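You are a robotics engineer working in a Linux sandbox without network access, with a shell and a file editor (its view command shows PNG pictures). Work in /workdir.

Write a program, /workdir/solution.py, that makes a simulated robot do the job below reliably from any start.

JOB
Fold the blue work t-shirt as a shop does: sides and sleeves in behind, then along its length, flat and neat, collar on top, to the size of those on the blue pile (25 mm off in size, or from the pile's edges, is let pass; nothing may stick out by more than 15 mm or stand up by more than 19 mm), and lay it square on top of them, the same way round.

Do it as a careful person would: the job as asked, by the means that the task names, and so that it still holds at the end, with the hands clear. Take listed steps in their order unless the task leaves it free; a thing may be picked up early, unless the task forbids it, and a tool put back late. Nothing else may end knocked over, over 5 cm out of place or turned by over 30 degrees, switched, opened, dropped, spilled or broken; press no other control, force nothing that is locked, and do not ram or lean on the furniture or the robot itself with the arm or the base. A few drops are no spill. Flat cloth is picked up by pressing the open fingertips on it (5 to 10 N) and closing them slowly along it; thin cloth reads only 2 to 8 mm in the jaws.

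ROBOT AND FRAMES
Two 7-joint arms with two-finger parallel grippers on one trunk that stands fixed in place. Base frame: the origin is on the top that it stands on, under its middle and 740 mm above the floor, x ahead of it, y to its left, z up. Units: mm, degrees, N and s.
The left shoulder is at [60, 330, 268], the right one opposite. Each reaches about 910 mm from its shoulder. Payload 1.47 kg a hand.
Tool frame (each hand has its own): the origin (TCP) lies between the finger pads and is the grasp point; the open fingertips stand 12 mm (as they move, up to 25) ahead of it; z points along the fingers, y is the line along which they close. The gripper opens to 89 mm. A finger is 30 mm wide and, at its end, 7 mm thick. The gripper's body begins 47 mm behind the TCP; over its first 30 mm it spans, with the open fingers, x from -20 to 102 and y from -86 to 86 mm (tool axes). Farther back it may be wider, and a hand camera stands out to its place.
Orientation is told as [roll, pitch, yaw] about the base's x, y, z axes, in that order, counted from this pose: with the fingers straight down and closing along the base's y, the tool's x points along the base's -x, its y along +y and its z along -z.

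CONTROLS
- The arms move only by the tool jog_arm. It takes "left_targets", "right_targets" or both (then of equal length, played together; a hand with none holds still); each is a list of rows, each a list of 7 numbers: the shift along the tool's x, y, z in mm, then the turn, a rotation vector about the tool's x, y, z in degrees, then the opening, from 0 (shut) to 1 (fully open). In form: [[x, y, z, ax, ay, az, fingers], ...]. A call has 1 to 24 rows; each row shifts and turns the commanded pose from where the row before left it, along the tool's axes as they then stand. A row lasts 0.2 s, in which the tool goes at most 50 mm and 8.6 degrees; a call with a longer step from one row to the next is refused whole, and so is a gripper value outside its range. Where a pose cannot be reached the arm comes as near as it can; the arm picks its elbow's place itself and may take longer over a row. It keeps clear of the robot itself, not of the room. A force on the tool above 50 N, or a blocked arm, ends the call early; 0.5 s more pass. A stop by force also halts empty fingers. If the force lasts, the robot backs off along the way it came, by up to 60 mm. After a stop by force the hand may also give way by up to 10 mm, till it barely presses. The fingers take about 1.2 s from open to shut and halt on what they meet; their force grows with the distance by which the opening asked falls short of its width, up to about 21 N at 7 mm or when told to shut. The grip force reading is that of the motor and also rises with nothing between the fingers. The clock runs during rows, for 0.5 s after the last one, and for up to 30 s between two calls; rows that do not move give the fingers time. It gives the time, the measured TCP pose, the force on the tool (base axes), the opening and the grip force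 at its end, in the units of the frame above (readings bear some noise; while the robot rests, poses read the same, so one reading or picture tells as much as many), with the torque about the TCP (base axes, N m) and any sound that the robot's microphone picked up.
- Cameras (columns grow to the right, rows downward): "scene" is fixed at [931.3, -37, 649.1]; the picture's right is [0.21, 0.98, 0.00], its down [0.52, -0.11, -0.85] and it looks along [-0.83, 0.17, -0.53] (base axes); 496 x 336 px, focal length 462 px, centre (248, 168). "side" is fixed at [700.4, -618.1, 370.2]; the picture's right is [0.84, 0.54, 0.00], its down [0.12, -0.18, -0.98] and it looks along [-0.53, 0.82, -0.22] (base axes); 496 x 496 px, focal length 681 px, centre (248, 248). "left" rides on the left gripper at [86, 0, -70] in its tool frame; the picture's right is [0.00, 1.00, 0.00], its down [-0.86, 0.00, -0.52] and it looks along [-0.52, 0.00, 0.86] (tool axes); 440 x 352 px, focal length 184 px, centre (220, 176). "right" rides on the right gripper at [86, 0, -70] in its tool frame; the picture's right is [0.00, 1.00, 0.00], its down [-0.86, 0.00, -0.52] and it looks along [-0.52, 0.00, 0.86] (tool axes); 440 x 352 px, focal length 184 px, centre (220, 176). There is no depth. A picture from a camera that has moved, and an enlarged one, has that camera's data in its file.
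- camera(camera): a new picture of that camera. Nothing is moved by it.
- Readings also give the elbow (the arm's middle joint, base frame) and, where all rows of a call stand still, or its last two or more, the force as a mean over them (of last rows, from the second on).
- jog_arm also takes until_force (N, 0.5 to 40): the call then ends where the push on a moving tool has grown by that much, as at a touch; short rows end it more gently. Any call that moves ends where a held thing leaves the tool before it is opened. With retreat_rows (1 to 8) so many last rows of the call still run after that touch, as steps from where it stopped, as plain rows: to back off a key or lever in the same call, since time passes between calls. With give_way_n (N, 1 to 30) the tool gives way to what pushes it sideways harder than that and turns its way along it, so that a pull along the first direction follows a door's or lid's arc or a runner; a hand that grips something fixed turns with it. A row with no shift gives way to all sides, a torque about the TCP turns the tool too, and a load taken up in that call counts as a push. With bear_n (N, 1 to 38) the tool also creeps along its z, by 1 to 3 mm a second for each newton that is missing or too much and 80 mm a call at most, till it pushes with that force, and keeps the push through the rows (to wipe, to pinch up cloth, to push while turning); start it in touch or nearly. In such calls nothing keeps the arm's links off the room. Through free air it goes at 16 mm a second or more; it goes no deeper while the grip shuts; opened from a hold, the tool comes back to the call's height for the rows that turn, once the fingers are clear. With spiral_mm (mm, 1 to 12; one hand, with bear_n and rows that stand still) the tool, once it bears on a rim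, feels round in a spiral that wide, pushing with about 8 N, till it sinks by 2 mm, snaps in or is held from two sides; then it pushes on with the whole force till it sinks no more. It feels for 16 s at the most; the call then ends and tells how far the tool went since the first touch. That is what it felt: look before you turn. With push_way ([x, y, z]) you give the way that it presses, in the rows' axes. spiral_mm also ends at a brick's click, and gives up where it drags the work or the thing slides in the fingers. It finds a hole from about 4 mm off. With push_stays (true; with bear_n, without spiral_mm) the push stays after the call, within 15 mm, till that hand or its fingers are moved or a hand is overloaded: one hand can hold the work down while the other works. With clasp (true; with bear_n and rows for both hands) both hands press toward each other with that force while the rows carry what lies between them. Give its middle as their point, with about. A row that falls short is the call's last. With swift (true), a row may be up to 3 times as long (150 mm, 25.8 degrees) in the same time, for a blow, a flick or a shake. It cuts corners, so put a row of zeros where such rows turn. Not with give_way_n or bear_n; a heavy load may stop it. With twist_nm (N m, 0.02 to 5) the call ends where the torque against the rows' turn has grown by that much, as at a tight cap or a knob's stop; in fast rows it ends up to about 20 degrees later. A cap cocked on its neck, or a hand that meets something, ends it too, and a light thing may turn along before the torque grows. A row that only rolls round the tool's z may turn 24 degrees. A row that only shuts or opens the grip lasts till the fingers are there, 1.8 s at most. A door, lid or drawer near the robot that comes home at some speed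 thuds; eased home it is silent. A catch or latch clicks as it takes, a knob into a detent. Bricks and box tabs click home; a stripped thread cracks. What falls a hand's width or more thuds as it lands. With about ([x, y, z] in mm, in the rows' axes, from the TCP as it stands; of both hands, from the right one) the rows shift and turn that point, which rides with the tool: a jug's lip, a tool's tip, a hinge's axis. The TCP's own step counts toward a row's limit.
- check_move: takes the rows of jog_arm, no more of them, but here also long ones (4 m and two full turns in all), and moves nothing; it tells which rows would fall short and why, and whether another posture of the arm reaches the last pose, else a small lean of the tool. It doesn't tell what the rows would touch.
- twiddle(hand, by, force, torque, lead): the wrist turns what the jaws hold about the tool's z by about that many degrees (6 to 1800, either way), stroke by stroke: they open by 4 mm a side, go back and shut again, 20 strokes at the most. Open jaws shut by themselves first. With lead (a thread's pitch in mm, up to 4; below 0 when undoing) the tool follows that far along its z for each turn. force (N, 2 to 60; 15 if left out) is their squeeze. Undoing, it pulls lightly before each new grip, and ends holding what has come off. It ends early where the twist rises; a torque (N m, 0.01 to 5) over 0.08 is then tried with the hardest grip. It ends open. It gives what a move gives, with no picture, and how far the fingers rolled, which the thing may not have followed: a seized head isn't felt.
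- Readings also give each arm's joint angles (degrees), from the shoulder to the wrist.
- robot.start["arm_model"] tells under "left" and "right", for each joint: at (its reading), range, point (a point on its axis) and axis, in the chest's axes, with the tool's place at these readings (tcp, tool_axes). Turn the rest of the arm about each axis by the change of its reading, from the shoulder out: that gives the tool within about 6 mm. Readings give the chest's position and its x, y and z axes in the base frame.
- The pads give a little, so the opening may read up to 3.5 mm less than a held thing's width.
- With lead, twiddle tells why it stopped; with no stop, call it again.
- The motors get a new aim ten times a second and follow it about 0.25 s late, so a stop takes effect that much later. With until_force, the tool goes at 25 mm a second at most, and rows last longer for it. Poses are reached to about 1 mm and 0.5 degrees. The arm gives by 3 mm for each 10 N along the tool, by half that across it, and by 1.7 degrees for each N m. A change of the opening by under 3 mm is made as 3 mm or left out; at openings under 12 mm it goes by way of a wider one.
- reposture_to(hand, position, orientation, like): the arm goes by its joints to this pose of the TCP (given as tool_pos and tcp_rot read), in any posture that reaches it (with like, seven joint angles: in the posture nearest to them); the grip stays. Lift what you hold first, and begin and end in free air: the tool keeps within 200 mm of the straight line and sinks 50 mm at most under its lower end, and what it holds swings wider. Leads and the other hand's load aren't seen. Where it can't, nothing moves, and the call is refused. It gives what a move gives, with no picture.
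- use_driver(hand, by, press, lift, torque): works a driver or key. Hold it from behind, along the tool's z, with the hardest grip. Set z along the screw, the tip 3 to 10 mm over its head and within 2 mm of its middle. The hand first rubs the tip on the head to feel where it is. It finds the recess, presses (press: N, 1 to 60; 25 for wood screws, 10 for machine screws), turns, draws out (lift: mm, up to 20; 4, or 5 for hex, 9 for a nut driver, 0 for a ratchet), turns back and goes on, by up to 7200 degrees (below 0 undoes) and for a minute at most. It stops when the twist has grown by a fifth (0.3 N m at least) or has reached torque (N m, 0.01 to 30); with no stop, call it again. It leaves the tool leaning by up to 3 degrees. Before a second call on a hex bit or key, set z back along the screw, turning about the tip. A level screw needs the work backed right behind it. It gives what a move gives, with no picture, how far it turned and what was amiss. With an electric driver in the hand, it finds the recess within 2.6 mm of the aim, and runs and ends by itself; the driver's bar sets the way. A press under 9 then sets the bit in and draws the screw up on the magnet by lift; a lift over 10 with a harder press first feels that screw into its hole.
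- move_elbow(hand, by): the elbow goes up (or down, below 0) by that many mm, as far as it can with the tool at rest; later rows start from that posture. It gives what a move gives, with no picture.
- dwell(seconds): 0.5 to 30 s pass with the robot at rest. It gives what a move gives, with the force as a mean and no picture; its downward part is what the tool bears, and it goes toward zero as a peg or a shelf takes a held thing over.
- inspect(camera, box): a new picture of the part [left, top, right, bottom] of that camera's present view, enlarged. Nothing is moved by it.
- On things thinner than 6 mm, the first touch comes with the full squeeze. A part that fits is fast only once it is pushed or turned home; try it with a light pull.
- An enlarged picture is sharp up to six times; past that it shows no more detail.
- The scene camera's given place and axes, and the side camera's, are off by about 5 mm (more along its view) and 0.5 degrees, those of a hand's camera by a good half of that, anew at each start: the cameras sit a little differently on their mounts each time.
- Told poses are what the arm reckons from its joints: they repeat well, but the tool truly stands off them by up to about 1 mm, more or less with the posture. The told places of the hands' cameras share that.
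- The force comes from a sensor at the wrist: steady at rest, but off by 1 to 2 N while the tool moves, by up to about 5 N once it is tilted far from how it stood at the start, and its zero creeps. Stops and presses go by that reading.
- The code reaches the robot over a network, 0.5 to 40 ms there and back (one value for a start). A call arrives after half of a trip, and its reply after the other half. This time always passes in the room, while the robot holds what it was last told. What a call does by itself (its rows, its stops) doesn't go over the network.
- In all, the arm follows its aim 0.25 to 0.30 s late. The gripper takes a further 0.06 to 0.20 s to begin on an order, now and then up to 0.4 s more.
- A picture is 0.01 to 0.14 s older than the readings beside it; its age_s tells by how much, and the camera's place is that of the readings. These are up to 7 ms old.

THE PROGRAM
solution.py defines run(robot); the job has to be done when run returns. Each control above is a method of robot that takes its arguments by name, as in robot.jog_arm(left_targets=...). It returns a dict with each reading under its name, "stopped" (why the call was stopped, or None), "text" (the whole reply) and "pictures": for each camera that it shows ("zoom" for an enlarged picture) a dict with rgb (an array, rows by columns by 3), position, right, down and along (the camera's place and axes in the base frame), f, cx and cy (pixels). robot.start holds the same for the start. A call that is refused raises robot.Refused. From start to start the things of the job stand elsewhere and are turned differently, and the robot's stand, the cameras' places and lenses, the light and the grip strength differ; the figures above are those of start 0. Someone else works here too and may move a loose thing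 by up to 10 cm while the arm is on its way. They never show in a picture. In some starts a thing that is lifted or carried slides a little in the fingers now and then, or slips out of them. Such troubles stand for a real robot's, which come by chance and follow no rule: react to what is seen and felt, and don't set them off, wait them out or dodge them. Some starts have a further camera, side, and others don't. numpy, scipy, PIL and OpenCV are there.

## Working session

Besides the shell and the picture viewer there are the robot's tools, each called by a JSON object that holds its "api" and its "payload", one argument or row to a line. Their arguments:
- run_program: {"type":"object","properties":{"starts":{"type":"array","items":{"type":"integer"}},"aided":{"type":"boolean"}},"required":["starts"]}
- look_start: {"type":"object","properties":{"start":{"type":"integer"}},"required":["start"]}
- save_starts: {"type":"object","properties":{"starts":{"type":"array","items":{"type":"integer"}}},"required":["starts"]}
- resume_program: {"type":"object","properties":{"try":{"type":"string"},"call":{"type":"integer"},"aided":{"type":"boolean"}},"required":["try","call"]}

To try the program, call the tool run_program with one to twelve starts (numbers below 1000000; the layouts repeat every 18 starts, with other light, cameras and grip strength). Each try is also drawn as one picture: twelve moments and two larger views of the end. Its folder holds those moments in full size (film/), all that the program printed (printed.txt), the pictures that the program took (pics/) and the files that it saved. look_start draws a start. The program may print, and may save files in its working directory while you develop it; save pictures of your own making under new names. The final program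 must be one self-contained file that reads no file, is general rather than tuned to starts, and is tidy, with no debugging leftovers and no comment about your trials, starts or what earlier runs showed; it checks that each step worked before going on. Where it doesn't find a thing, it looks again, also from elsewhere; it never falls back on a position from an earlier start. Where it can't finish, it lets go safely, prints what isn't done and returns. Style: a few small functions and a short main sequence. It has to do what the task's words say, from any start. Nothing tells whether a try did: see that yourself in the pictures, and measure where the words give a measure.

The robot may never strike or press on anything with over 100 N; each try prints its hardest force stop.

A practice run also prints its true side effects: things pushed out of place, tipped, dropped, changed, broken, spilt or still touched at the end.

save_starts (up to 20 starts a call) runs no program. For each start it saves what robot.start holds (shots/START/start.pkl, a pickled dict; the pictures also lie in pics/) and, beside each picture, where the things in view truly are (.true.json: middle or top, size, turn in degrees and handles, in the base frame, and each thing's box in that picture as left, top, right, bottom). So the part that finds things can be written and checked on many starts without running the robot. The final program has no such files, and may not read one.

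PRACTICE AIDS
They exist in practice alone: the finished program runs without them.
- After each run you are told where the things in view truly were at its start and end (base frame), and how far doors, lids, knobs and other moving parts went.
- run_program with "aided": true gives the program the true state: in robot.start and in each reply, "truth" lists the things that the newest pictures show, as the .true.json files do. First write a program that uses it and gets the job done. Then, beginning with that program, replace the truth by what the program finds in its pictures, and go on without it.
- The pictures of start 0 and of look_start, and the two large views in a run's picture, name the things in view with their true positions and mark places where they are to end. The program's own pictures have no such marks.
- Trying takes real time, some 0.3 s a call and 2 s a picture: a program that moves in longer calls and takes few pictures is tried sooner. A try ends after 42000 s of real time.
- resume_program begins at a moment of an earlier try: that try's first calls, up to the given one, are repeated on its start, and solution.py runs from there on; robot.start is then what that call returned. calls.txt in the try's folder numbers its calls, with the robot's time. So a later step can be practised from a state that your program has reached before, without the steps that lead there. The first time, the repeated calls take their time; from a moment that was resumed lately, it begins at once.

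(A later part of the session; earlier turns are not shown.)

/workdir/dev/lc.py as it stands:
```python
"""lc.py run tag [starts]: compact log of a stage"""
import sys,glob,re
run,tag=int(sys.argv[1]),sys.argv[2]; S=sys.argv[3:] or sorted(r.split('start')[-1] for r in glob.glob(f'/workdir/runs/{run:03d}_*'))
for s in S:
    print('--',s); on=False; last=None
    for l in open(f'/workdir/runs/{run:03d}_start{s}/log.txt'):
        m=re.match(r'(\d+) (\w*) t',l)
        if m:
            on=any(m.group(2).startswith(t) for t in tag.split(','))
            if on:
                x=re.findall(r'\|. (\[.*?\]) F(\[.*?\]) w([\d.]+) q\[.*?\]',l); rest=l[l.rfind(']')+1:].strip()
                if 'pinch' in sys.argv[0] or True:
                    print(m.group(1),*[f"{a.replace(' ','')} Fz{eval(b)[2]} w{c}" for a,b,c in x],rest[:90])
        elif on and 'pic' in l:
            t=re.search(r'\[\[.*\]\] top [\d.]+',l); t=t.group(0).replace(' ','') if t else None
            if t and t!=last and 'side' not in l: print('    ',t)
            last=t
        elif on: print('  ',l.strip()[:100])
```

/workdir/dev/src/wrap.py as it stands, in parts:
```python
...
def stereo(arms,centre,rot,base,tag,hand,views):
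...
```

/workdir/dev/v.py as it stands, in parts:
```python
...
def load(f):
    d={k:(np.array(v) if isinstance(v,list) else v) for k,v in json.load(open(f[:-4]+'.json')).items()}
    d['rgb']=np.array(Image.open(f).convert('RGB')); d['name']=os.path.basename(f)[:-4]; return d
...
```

{"api": "run_program", "payload": {
  "starts": [0,1,2,3,4,6,7,8,9,12,14,15],
  "aided": true
}}

```text
start 0: the program ran to its end; ended at 258 s after 148 calls; force stops 0; side effects: none; picture: runs/023_start0/film.png
truly, at the start (base frame, mm): blue work t-shirt middle [260.0, -3.0, 17.0], its own corners (two of the hem, then the upper outer ends) [[237.0, -206.0, 2.0], [282.0, -28.0, 6.0], [282.0, -110.0, 1.0], [63.0, -201.0, 3.0]], the middle of its top edge [60.0, 14.0, 6.0], 29% lying open; folded blue t-shirt middle [540.0, 449.0, 29.0], turned 45.0 degrees; folded blue t-shirt middle [535.0, 451.0, 9.0], turned 42.0 degrees
truly, at the end (base frame, mm): blue work t-shirt middle [558.0, 435.0, 50.0], its own corners (two of the hem, then the upper outer ends) [[414.0, 393.0, 44.0], [494.0, 557.0, 48.0], [476.0, 471.0, 45.0], [423.0, 450.0, 40.0]], the middle of its top edge [418.0, 541.0, 41.0], 31% lying open; folded blue t-shirt middle [549.0, 441.0, 29.0], turned 60.0 degrees; folded blue t-shirt middle [547.0, 444.0, 9.0], turned 57.0 degrees
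over [11. 11. 31. 15.] (array([712.95358952, -63.37436457]), np.float64(-77.30901336554135))

start 1: the program ran to its end; ended at 311 s after 177 calls; force stops 0; side effects: none; picture: runs/023_start1/film.png
truly, at the start (base frame, mm): blue work t-shirt middle [319.0, 78.0, 17.0], its own corners (two of the hem, then the upper outer ends) [[328.0, -126.0, 2.0], [344.0, 57.0, 6.0], [358.0, -23.0, 1.0], [155.0, -148.0, 3.0]], the middle of its top edge [118.0, 64.0, 6.0], 29% lying open; folded blue t-shirt middle [604.0, 486.0, 29.0], turned 54.0 degrees; folded blue t-shirt middle [593.0, 478.0, 9.0], turned 51.0 degrees
truly, at the end (base frame, mm): blue work t-shirt middle [611.0, 480.0, 51.0], its own corners (two of the hem, then the upper outer ends) [[464.0, 481.0, 41.0], [557.0, 613.0, 44.0], [545.0, 549.0, 53.0], [509.0, 532.0, 49.0]], the middle of its top edge [474.0, 605.0, 41.0], 31% lying open; folded blue t-shirt middle [606.0, 483.0, 29.0], turned 55.0 degrees; folded blue t-shirt middle [597.0, 479.0, 9.0], turned 51.0 degrees
over [18.  3. 25. 19.] (array([738.60462721, -77.00481985]), np.float64(-78.79125465881381))

start 2: the program ran to its end; ended at 289 s after 155 calls; force stops 0; side effects: none; picture: runs/023_start2/film.png
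truly, at the start (base frame, mm): blue work t-shirt middle [302.0, 102.0, 17.0], its own corners (two of the hem, then the upper outer ends) [[306.0, -102.0, 2.0], [327.0, 81.0, 6.0], [339.0, 0.0, 1.0], [133.0, -120.0, 3.0]], the middle of its top edge [102.0, 93.0, 6.0], 29% lying open; folded blue t-shirt middle [636.0, 474.0, 29.0], turned 47.0 degrees; folded blue t-shirt middle [628.0, 473.0, 9.0], turned 45.0 degrees
truly, at the end (base frame, mm): blue work t-shirt middle [689.0, 455.0, 46.0], its own corners (two of the hem, then the upper outer ends) [[501.0, 465.0, 53.0], [707.0, 609.0, 13.0], [658.0, 499.0, 47.0], [536.0, 516.0, 40.0]], the middle of its top edge [629.0, 636.0, 41.0], 33% lying open; folded blue t-shirt middle [637.0, 470.0, 29.0], turned 48.0 degrees; folded blue t-shirt middle [633.0, 474.0, 9.0], turned 44.0 degrees
over [-2. 30. 11. 58.] (array([ 780.1725473 , -152.83105653]), np.float64(78.40191483836765))

start 3: the program ran to its end; ended at 310 s after 180 calls; force stops 0; side effects: none; picture: runs/023_start3/film.png
truly, at the start (base frame, mm): blue work t-shirt middle [309.0, 124.0, 17.0], its own corners (two of the hem, then the upper outer ends) [[254.0, -73.0, 2.0], [326.0, 96.0, 6.0], [314.0, 15.0, 1.0], [83.0, -41.0, 3.0]], the middle of its top edge [113.0, 172.0, 6.0], 29% lying open
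truly, at the end (base frame, mm): blue work t-shirt middle [639.0, 475.0, 50.0], its own corners (two of the hem, then the upper outer ends) [[492.0, 487.0, 47.0], [627.0, 616.0, 52.0], [560.0, 533.0, 49.0], [539.0, 536.0, 42.0]], the middle of its top edge [515.0, 610.0, 41.0], 31% lying open; folded blue t-shirt middle [634.0, 484.0, 29.0], turned 46.0 degrees; folded blue t-shirt middle [631.0, 488.0, 9.0], turned 43.0 degrees
over [16. 13. 27. 14.] (array([734.93668696, -96.7960663 ]), np.float64(-77.2444107165484))

start 4: the program ran to its end; ended at 260 s after 150 calls; force stops 0; side effects: none; picture: runs/023_start4/film.png
truly, at the start (base frame, mm): blue work t-shirt middle [275.0, 92.0, 17.0], its own corners (two of the hem, then the upper outer ends) [[248.0, -110.0, 2.0], [297.0, 67.0, 6.0], [296.0, -15.0, 1.0], [74.0, -101.0, 3.0]], the middle of its top edge [75.0, 114.0, 6.0], 29% lying open; folded blue t-shirt middle [573.0, 436.0, 29.0], turned 48.0 degrees; folded blue t-shirt middle [566.0, 434.0, 9.0], turned 45.0 degrees
truly, at the end (base frame, mm): blue work t-shirt middle [578.0, 434.0, 50.0], its own corners (two of the hem, then the upper outer ends) [[456.0, 467.0, 42.0], [554.0, 567.0, 45.0], [494.0, 494.0, 57.0], [503.0, 496.0, 40.0]], the middle of its top edge [438.0, 559.0, 42.0], 30% lying open; folded blue t-shirt middle [570.0, 440.0, 29.0], turned 47.0 degrees; folded blue t-shirt middle [568.0, 445.0, 9.0], turned 46.0 degrees
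over [18. 13. 19. 11.] (array([746.58510703, -74.40368194]), np.float64(-76.65462818923666))

start 6: the program ran to its end; ended at 252 s after 143 calls; force stops 0; side effects: none; picture: runs/023_start6/film.png
truly, at the start (base frame, mm): blue work t-shirt middle [298.0, 120.0, 17.0], its own corners (two of the hem, then the upper outer ends) [[286.0, -84.0, 2.0], [321.0, 96.0, 6.0], [327.0, 15.0, 1.0], [112.0, -89.0, 3.0]], the middle of its top edge [97.0, 126.0, 6.0], 29% lying open; folded blue t-shirt middle [622.0, 501.0, 29.0], turned 63.0 degrees
truly, at the end (base frame, mm): blue work t-shirt middle [621.0, 487.0, 50.0], its own corners (two of the hem, then the upper outer ends) [[469.0, 448.0, 41.0], [553.0, 590.0, 48.0], [537.0, 563.0, 52.0], [504.0, 499.0, 40.0]], the middle of its top edge [472.0, 587.0, 41.0], 31% lying open; folded blue t-shirt middle [615.0, 497.0, 29.0], turned 66.0 degrees; folded blue t-shirt middle [618.0, 502.0, 9.0], turned 63.0 degrees
over [15.  7. 30. 15.] (array([723.84362447, -98.10157249]), np.float64(-80.1263154305862))

start 7: the program ran to its end; ended at 241 s after 143 calls; force stops 0; side effects: none; picture: runs/023_start7/film.png
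truly, at the start (base frame, mm): blue work t-shirt middle [322.0, 77.0, 17.0], its own corners (two of the hem, then the upper outer ends) [[290.0, -124.0, 2.0], [343.0, 52.0, 6.0], [340.0, -30.0, 1.0], [116.0, -112.0, 3.0]], the middle of its top edge [123.0, 103.0, 6.0], 29% lying open; folded blue t-shirt middle [634.0, 476.0, 29.0], turned 39.0 degrees; folded blue t-shirt middle [632.0, 480.0, 9.0], turned 37.0 degrees
truly, at the end (base frame, mm): blue work t-shirt middle [635.0, 461.0, 49.0], its own corners (two of the hem, then the upper outer ends) [[513.0, 507.0, 46.0], [673.0, 620.0, 43.0], [609.0, 561.0, 44.0], [549.0, 532.0, 41.0]], the middle of its top edge [514.0, 602.0, 41.0], 33% lying open; folded blue t-shirt middle [644.0, 477.0, 29.0], turned 37.0 degrees; folded blue t-shirt middle [641.0, 481.0, 9.0], turned 33.0 degrees
over [14. 11. 30. 29.] (array([ 703.03638423, -116.15247485]), np.float64(-76.57881085678983))

start 8: the program ran to its end; ended at 336 s after 183 calls; force stops 0; side effects: none; picture: runs/023_start8/film.png
truly, at the start (base frame, mm): blue work t-shirt middle [328.0, 87.0, 17.0], its own corners (two of the hem, then the upper outer ends) [[296.0, -115.0, 2.0], [349.0, 61.0, 6.0], [346.0, -21.0, 1.0], [123.0, -102.0, 3.0]], the middle of its top edge [129.0, 113.0, 6.0], 29% lying open; folded blue t-shirt middle [630.0, 478.0, 29.0], turned 44.0 degrees; folded blue t-shirt middle [625.0, 481.0, 9.0], turned 41.0 degrees
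truly, at the end (base frame, mm): blue work t-shirt middle [662.0, 461.0, 47.0], its own corners (two of the hem, then the upper outer ends) [[541.0, 488.0, 48.0], [661.0, 655.0, 28.0], [653.0, 518.0, 46.0], [554.0, 549.0, 51.0]], the middle of its top edge [579.0, 629.0, 41.0], 33% lying open; folded blue t-shirt middle [634.0, 474.0, 29.0], turned 44.0 degrees; folded blue t-shirt middle [631.0, 478.0, 9.0], turned 41.0 degrees
over [ 5. 20. 24. 33.] (array([ 755.24085939, -120.3434622 ]), np.float64(-86.8260096234167))

start 9: the program ran to its end; ended at 263 s after 146 calls; force stops 0; side effects: none; picture: runs/023_start9/film.png
truly, at the start (base frame, mm): blue work t-shirt middle [365.0, 66.0, 17.0], its own corners (two of the hem, then the upper outer ends) [[339.0, -137.0, 2.0], [386.0, 41.0, 6.0], [386.0, -41.0, 1.0], [165.0, -130.0, 3.0]], the middle of its top edge [164.0, 85.0, 6.0], 29% lying open; folded blue t-shirt middle [662.0, 471.0, 29.0], turned 50.0 degrees; folded blue t-shirt middle [653.0, 467.0, 9.0], turned 48.0 degrees
truly, at the end (base frame, mm): blue work t-shirt middle [676.0, 454.0, 51.0], its own corners (two of the hem, then the upper outer ends) [[526.0, 455.0, 46.0], [646.0, 575.0, 59.0], [620.0, 538.0, 59.0], [637.0, 516.0, 44.0]], the middle of its top edge [549.0, 571.0, 41.0], 29% lying open; folded blue t-shirt middle [665.0, 462.0, 29.0], turned 50.0 degrees; folded blue t-shirt middle [662.0, 466.0, 9.0], turned 46.0 degrees
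over [ 8. 18. 18. 10.] (array([ 739.36370522, -141.58436929]), np.float64(-73.32248546066847))

start 12: the program ran to its end; ended at 275 s after 156 calls; force stops 0; side effects: none; picture: runs/023_start12/film.png
truly, at the start (base frame, mm): blue work t-shirt middle [285.0, 129.0, 17.0], its own corners (two of the hem, then the upper outer ends) [[261.0, -74.0, 2.0], [306.0, 104.0, 6.0], [307.0, 22.0, 1.0], [88.0, -69.0, 3.0]], the middle of its top edge [84.0, 146.0, 6.0], 29% lying open
truly, at the end (base frame, mm): blue work t-shirt middle [652.0, 461.0, 49.0], its own corners (two of the hem, then the upper outer ends) [[512.0, 493.0, 49.0], [662.0, 630.0, 45.0], [592.0, 506.0, 58.0], [593.0, 542.0, 45.0]], the middle of its top edge [577.0, 621.0, 41.0], 31% lying open; folded blue t-shirt middle [643.0, 463.0, 29.0], turned 39.0 degrees; folded blue t-shirt middle [645.0, 472.0, 9.0], turned 38.0 degrees
over [ 5.  4. 17. 22.] (array([ 752.77138566, -103.22513361]), np.float64(-81.46484268296032))

start 14: the program ran to its end; ended at 240 s after 143 calls; force stops 0; side effects: none; picture: runs/023_start14/film.png
truly, at the start (base frame, mm): blue work t-shirt middle [322.0, 87.0, 17.0], its own corners (two of the hem, then the upper outer ends) [[314.0, -117.0, 2.0], [345.0, 64.0, 6.0], [352.0, -17.0, 1.0], [140.0, -125.0, 3.0]], the middle of its top edge [121.0, 89.0, 6.0], 29% lying open; folded blue t-shirt middle [615.0, 482.0, 29.0], turned 47.0 degrees; folded blue t-shirt middle [608.0, 481.0, 9.0], turned 45.0 degrees
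truly, at the end (base frame, mm): blue work t-shirt middle [625.0, 470.0, 50.0], its own corners (two of the hem, then the upper outer ends) [[481.0, 498.0, 41.0], [623.0, 640.0, 43.0], [560.0, 536.0, 51.0], [521.0, 527.0, 46.0]], the middle of its top edge [509.0, 612.0, 41.0], 29% lying open; folded blue t-shirt middle [618.0, 476.0, 29.0], turned 47.0 degrees; folded blue t-shirt middle [612.0, 478.0, 9.0], turned 45.0 degrees
over [ 5.  8. 13. 14.] (array([736.16153856, -94.83053209]), np.float64(-78.9933872724207))

start 15: the program ran to its end; ended at 316 s after 180 calls; force stops 0; side effects: none; picture: runs/023_start15/film.png
truly, at the start (base frame, mm): blue work t-shirt middle [320.0, 94.0, 17.0], its own corners (two of the hem, then the upper outer ends) [[307.0, -110.0, 2.0], [343.0, 70.0, 6.0], [348.0, -12.0, 1.0], [133.0, -114.0, 3.0]], the middle of its top edge [119.0, 101.0, 6.0], 29% lying open; folded blue t-shirt middle [587.0, 511.0, 29.0], turned 46.0 degrees; folded blue t-shirt middle [581.0, 512.0, 9.0], turned 43.0 degrees
truly, at the end (base frame, mm): blue work t-shirt middle [601.0, 502.0, 50.0], its own corners (two of the hem, then the upper outer ends) [[442.0, 514.0, 44.0], [579.0, 647.0, 49.0], [533.0, 547.0, 47.0], [482.0, 538.0, 49.0]], the middle of its top edge [493.0, 645.0, 41.0], 31% lying open; folded blue t-shirt middle [590.0, 508.0, 29.0], turned 46.0 degrees; folded blue t-shirt middle [587.0, 513.0, 9.0], turned 43.0 degrees
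over [ 2.  8. 18. 20.] (array([737.44683167, -55.02009376]), np.float64(-78.56310955278582))
```

```bash
cd /workdir/dev; python3 wd.py 023; python3 hm.py 023 end
```

```text
0      fron way  4.7 c(384,-209) len -506..185 | 128/-123 141/-118 148/-117 154/-125 132/-129 146/-138 134/-149 | (-457,63) (-496,-54) (54,62) (65,-19) (163,-18) top 31
1      fron way  2.7 c(406,-198) len -523..187 | 122/-140 125/-144 139/-140 142/-132 136/-131 132/-133 122/-135 | (-474,3) (-494,-76) (37,39) (42,-48) (167,-16) top 31
1      pat way  3.1 c(405,-199) len -511..185 | 128/-135 131/-145 143/-140 148/-132 139/-130 135/-135 127/-134 | (-470,8) (-490,-73) (37,40) (42,-48) (165,-14) top 29
2      fron way  3.6 c(395,-205) len -524..191 | 153/-138 148/-134 137/-128 149/-137 140/-142 135/-148 127/-150 | (-458,86) (-517,-107) (14,34) (33,-44) (161,-23) top 31
3      fron way  3.4 c(404,-194) len -502..187 | 120/-136 123/-131 130/-136 132/-135 128/-137 125/-143 124/-142 | (-486,15) (-478,-87) (62,42) (51,-66) (167,-10) top 29
3      pat way  3.7 c(402,-195) len -499..188 | 123/-135 127/-130 131/-135 136/-135 129/-138 130/-144 125/-143 | (-484,18) (-476,-84) (61,42) (52,-66) (168,-8) top 29
4      fron way  2.0 c(412,-191) len -521..186 | 114/-150 122/-142 128/-144 131/-133 125/-125 125/-126 121/-125 | (-492,7) (-490,-78) (42,69) (43,-64) (165,-5) top 25
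6      fron way  3.1 c(405,-186) len -512..189 | 117/-146 127/-140 135/-143 139/-141 132/-138 132/-141 126/-147 | (-481,11) (-495,-74) (42,49) (38,-73) (165,-13) top 28
7      fron way  3.1 c(395,-196) len -508..190 | 119/-152 121/-151 127/-142 131/-155 123/-160 129/-164 127/-175 | (-467,22) (-485,-99) (61,-9) (51,-25) (164,-3) top 29
8      fron way  2.6 c(395,-221) len -522..191 | 164/-128 151/-133 153/-130 161/-127 159/-131 154/-134 141/-134 | (-445,52) (-523,-124) (3,67) (81,-21) (160,-28) top 25
8      pat way  2.3 c(394,-219) len -522..192 | 161/-132 148/-136 165/-132 166/-130 158/-132 158/-135 144/-136 | (-444,48) (-519,-128) (3,66) (82,-20) (164,-25) top 23
9      fron way  2.6 c(402,-214) len -505..188 | 124/-133 136/-129 142/-125 145/-132 141/-132 140/-134 134/-135 | (-480,39) (-491,-80) (38,52) (53,-44) (168,-11) top 27
12     fron way -0.8 c(409,-231) len -511..188 | 144/-147 144/-138 150/-127 157/-123 147/-121 139/-116 134/-123 | (-473,42) (-501,-97) (23,63) (11,-56) (166,-18) top 26
14     fron way  2.0 c(409,-203) len -508..187 | 127/-147 128/-136 131/-137 135/-137 132/-132 132/-132 127/-129 | (-474,9) (-498,-102) (30,57) (57,-69) (164,-14) top 26
15     fron way  4.5 c(401,-207) len -515..191 | 138/-132 147/-122 147/-116 156/-125 145/-124 145/-131 134/-132 | (-484,43) (-503,-78) (40,76) (41,-50) (162,-14) top 24
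15     pat way  4.9 c(400,-207) len -513..190 | 142/-131 149/-125 153/-116 158/-127 148/-125 152/-132 140/-133 | (-481,46) (-498,-79) (39,77) (41,-50) (163,-9) top 22
023/0 end top 32 med 18 p99 28  (-109,93,5) (73,106,9) (-11,78,6) (-55,114,1) (21,163,2)
023/1 end top 33 med 22 p99 30  (-84,114,2) (77,114,5) (19,89,14) (-16,107,10) (24,178,2)
023/2 end top 38 med 22 p99 36  (-95,97,13) (152,40,-25) (34,3,8) (-34,105,1) (118,116,2)
023/3 end top 31 med 24 p99 35  (-97,106,8) (91,97,13) (-16,88,10) (-28,105,3) (10,173,2)
023/4 end top 33 med 24 p99 36  (-59,101,2) (81,98,6) (-13,93,18) (-4,88,1) (-3,177,3)
023/6 end top 33 med 17 p99 28  (-106,112,2) (57,96,9) (27,98,13) (-45,102,1) (21,168,2)
023/7 end top 32 med 20 p99 30  (-86,94,7) (108,99,4) (22,85,6) (-42,95,2) (-31,171,2)
023/8 end top 33 med 11 p99 34  (-57,75,9) (147,111,-11) (44,19,7) (-6,109,12) (68,149,2)
023/9 end top 37 med 20 p99 30  (-95,102,7) (74,87,20) (29,83,20) (23,56,5) (9,158,2)
023/12 end top 34 med 16 p99 26  (-83,105,10) (119,118,7) (-14,65,19) (11,93,6) (48,164,2)
023/14 end top 35 med 22 p99 35  (-77,115,2) (123,106,4) (4,83,12) (-29,105,7) (25,172,2)
023/15 end top 31 med 17 p99 26  (-97,112,5) (94,103,10) (-10,68,8) (-52,99,10) (34,164,2)
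```

View /workdir/dev/o.png

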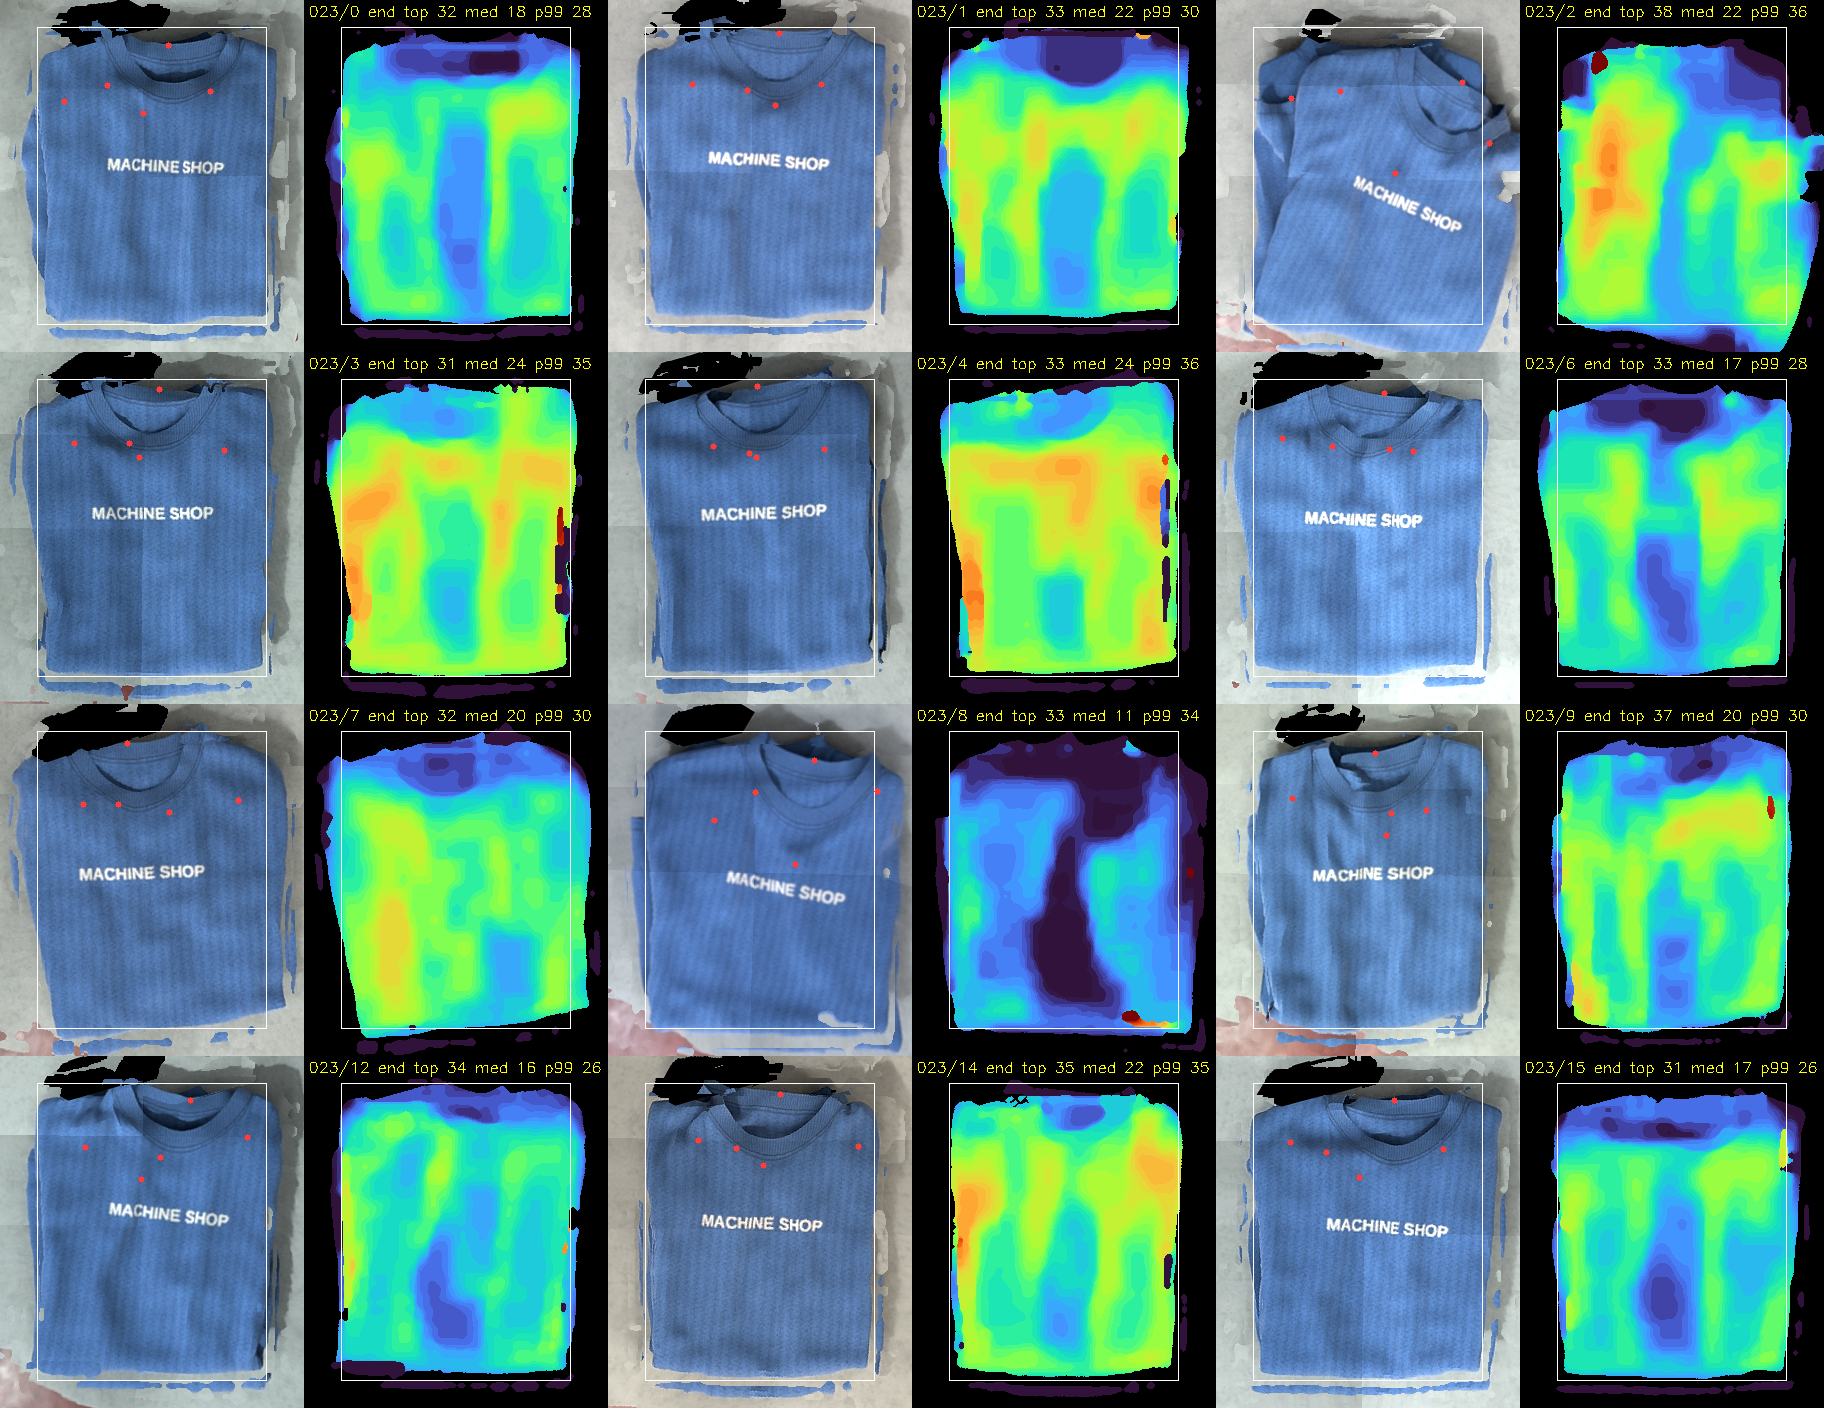

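```bash
cd /workdir/dev; python3 - <<'E'
import pickle,glob
for s in (1,14):
    S=pickle.load(open(f'/workdir/runs/023_start{s}/stereo.pkl','rb'))
    print(S[-1]['work'])
E
grep -h folded /workdir/shots/14/pics/*scene.true.json | head -0; python3 -c "
import json
for t in json.load(open(__import__('glob').glob('/workdir/shots/14/pics/*scene.true.json')[0]))['things']: print(t)" | cut -c1-700; python3 lc.py 023 lay_on_pile 2 8 7 | cut -c1-200; python3 hm.py 023 laid
```

```text
{'name': 'blue work t-shirt', 'centre': [590.0, 446.0, 51.0], 'corners': [[799.0, 482.0, 56.0], [527.0, 666.0, 39.0], [379.0, 406.0, 25.0], [666.0, 247.0, 46.0]], 'top_z': 72.0, 'own_corners': [[444.0, 437.0, 41.0], [527.0, 575.0, 44.0], [519.0, 512.0, 53.0], [485.0, 492.0, 49.0]], 'lies_open': 0.31, 'neck': [445.0, 562.0, 41.0]}
{'name': 'blue work t-shirt', 'centre': [601.0, 442.0, 50.0], 'corners': [[810.0, 474.0, 53.0], [541.0, 647.0, 36.0], [386.0, 414.0, 47.0], [667.0, 245.0, 57.0]], 'top_z': 74.0, 'own_corners': [[455.0, 440.0, 41.0], [565.0, 607.0, 43.0], [524.0, 493.0, 51.0], [488.0, 476.0, 46.0]], 'lies_open': 0.29, 'neck': [459.0, 557.0, 41.0]}
{'name': 'blue work t-shirt', 'centre': [322.0, 87.0, 17.0], 'corners': [[475.0, 286.0, 35.0], [111.0, 118.0, 3.0], [156.0, -146.0, 3.0], [434.0, 37.0, 10.0]], 'top_z': 65.0, 'own_corners': [[314.0, -117.0, 2.0], [345.0, 64.0, 6.0], [352.0, -17.0, 1.0], [140.0, -125.0, 3.0]], 'lies_open': 0.29, 'neck': [121.0, 89.0, 6.0], 'box': [85, 211, 314, 321]}
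{'name': 'folded blue t-shirt', 'centre': [615.0, 482.0, 29.0], 'size': [286.0, 372.0, 20.0], 'yaw': 47.0, 'tilt': 0, 'foot_top_z': [20.0, 39.0], 'box': [375, 277, 496, 336]}
{'name': 'folded blue t-shirt', 'centre': [608.0, 481.0, 9.0], 'size': [286.0, 372.0, 20.0], 'yaw': 45.0, 'tilt': 0, 'foot_top_z': [-4.0, 22.0]}
-- 2
90 [541,-200,200] Fz0.4 w62.9 [204,-320,314] Fz-1.9 w88.7 
91 [540,-200,200] Fz0.4 w62.9 [199,-139,70] Fz2.2 w88.7 
92 [205,-286,70] Fz-0.1 w62.9 [199,-138,70] Fz2.3 w88.7 
     [[-68,-148,2],[-114,-344,2],[407,-170,15],[431,-247,1],[557,-218,2]]top31.0
95 [207,-286,5] Fz0.1 w62.9 [200,-138,16] Fz2.9 w61.9 
96 [206,-289,3] Fz9.8 w6.5 [202,-143,16] Fz13.5 w7.6 
97 [205,-289,5] Fz0.8 w22.4 [202,-143,16] Fz13.6 w7.6 
98 [206,-283,-1] Fz0.0 w71.6 [202,-143,16] Fz13.6 w7.6 
99 [207,-285,3] Fz8.2 w6.5 [202,-143,16] Fz13.5 w7.6 
100 [206,-286,4] Fz2.6 w22.0 [202,-143,16] Fz13.5 w7.6 
101 [206,-282,-1] Fz0.0 w79.6 [202,-143,16] Fz13.7 w7.6 
102 [206,-285,4] Fz7.7 w6.1 [202,-143,16] Fz13.7 w7.6 
   DRAPE span 153 [(56, -8), (50, -8), (48, -35), (48, -29), (48, -17), (48, -8)]
103 [552,-158,394] Fz-0.8 w5.5 [400,-130,404] Fz-1.0 w6.8 
     [[385,-120,124],[607,-227,148],[501,-142,228],[439,-163,125],[569,-174,108]]top466.0
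106 [767,37,395] Fz-0.9 w5.5 [617,3,402] Fz-1.8 w6.8 
     [[617,12,120],[839,10,145],[723,36,226],[676,-4,125],[791,54,108]]top466.0
109 [836,-261,57] Fz-0.2 w5.5 [688,-295,68] Fz0.4 w6.8 
     [[610,-60,56],[861,-49,15],[754,-118,48],[665,-32,40],[805,11,41]]top136.0
112 [836,-261,56] Fz-0.5 w26.4 [687,-296,66] Fz-1.5 w27.2 
113 [805,-304,145] Fz-0.2 w26.8 [656,-339,156] Fz-1.3 w27.2 
114 [805,-303,145] Fz0.0 w26.8 [350,-300,220] Fz-0.5 w27.2 
-- 8
121 [540,-200,200] Fz0.0 w61.5 [204,-320,314] Fz-0.2 w88.4 
122 [540,-200,200] Fz0.0 w61.5 [211,-132,70] Fz0.0 w88.4 
123 [218,-286,70] Fz0.4 w61.5 [211,-132,70] Fz0.0 w88.4 
     [[-52,-189,2],[-120,-368,1],[394,-153,6],[477,-236,1],[559,-238,2]]top23.0
126 [215,-286,5] Fz0.2 w62.1 [210,-132,16] Fz0.3 w62.7 
127 [216,-290,3] Fz10.0 w6.0 [213,-139,14] Fz14.2 w6.5 
128 [215,-290,4] Fz1.8 w22.4 [213,-139,16] Fz1.5 w21.9 
129 [218,-283,-1] Fz0.7 w71.6 [209,-132,11] Fz5.9 w70.7 
130 [218,-285,3] Fz8.7 w7.1 [210,-131,15] Fz12.5 w8.0 
   DRAPE span 166 [(52, -6), (48, -13), (48, -43), (48, -34), (48, -20), (48, -10)]
131 [564,-161,396] Fz-0.4 w7.1 [403,-132,401] Fz-0.4 w7.7 
     [[430,-137,156],[630,-176,94],[506,-127,220],[471,-117,129],[559,-107,98]]top444.0
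134 [761,53,394] Fz-0.3 w7.1 [601,7,404] Fz-0.6 w7.7 
     [[638,14,159],[839,33,94],[692,47,220],[658,40,131],[735,72,94]]top442.0
137 [845,-238,56] Fz0.4 w7.1 [684,-282,64] Fz0.6 w7.7 
     [[646,-66,48],[831,25,28],[750,-91,57],[686,-20,60],[748,40,41]]top110.0
140 [845,-238,56] Fz0.3 w27.2 [684,-282,63] Fz-0.2 w26.9 
141 [817,-281,146] Fz0.3 w27.2 [655,-325,154] Fz-0.3 w26.9 
142 [817,-281,145] Fz-0.1 w27.2 [350,-300,220] Fz-0.2 w26.9 
-- 7
84 [540,-200,200] Fz-0.3 w62.8 [204,-320,314] Fz0.5 w88.4 
85 [540,-200,200] Fz-0.4 w62.8 [200,-130,70] Fz-1.5 w88.4 
86 [211,-299,70] Fz-0.3 w62.8 [200,-131,70] Fz-1.6 w88.4 
     [[-73,-199,2],[-83,-321,2],[457,-201,12],[447,-218,1],[559,-190,2]]top29.0
89 [211,-299,6] Fz-0.3 w62.8 [201,-131,16] Fz-1.5 w62.4 
90 [212,-303,4] Fz9.1 w7.2 [204,-138,15] Fz11.9 w9.6 
   DRAPE span 174 [(52, -6), (48, -13), (48, -46), (48, -38), (48, -25), (48, -15)]
91 [573,-160,395] Fz-0.9 w6.8 [401,-134,401] Fz-2.2 w8.4 
     [[418,-145,118],[586,-180,106],[518,-129,144],[447,-137,114],[477,-95,47]]top420.0
94 [771,47,394] Fz-0.9 w6.4 [602,4,403] Fz-2.0 w8.4 
     [[628,8,120],[791,35,104],[714,58,140],[653,24,115],[655,64,48]]top420.0
97 [848,-247,56] Fz-0.3 w6.4 [679,-292,68] Fz1.5 w8.8 
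     [[616,-43,46],[805,-1,43],[724,-31,50],[660,-33,48],[655,42,41]]top86.0
100 [848,-248,56] Fz-0.2 w26.4 [679,-292,66] Fz-0.8 w26.8 
101 [817,-292,145] Fz-0.5 w26.4 [648,-336,155] Fz-1.1 w26.8 
102 [817,-291,145] Fz-0.3 w26.4 [351,-298,220] Fz-1.3 w26.8 
023/0 laid top 44 med 22 p99 40  (-105,93,9) (72,104,11) (-11,78,6) (-56,112,1) (19,161,3)
023/1 laid top 40 med 24 p99 38  (-81,113,4) (77,112,11) (20,87,20) (-17,111,12) (28,178,2)
023/2 laid top 50 med 23 p99 48  (-95,91,17) (151,40,-24) (32,1,7) (-34,105,1) (116,114,2)
023/3 laid top 42 med 29 p99 46  (-92,103,10) (89,96,19) (-14,88,15) (-28,104,5) (11,177,2)
023/4 laid top 43 med 29 p99 46  (-55,99,4) (83,92,8) (-9,92,26) (-4,85,2) (2,176,2)
023/6 laid top 48 med 22 p99 42  (-104,104,2) (59,94,9) (26,97,24) (-42,99,1) (21,165,2)
023/7 laid top 40 med 26 p99 38  (-86,94,7) (107,99,4) (22,85,10) (-42,96,8) (-31,170,2)
023/8 laid top 40 med 16 p99 36  (-57,75,9) (145,111,-11) (36,22,15) (-6,108,21) (70,148,2)
023/9 laid top 45 med 26 p99 38  (-95,100,7) (74,87,27) (31,89,30) (25,58,5) (9,157,2)
023/12 laid top 46 med 20 p99 35  (-89,87,12) (110,113,18) (-16,60,26) (4,90,7) (38,161,2)
023/14 laid top 46 med 24 p99 44  (-77,112,2) (123,104,12) (4,83,15) (-28,105,10) (25,172,2)
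023/15 laid top 41 med 20 p99 35  (-98,107,5) (94,98,15) (-11,67,10) (-51,98,10) (36,158,2)
```

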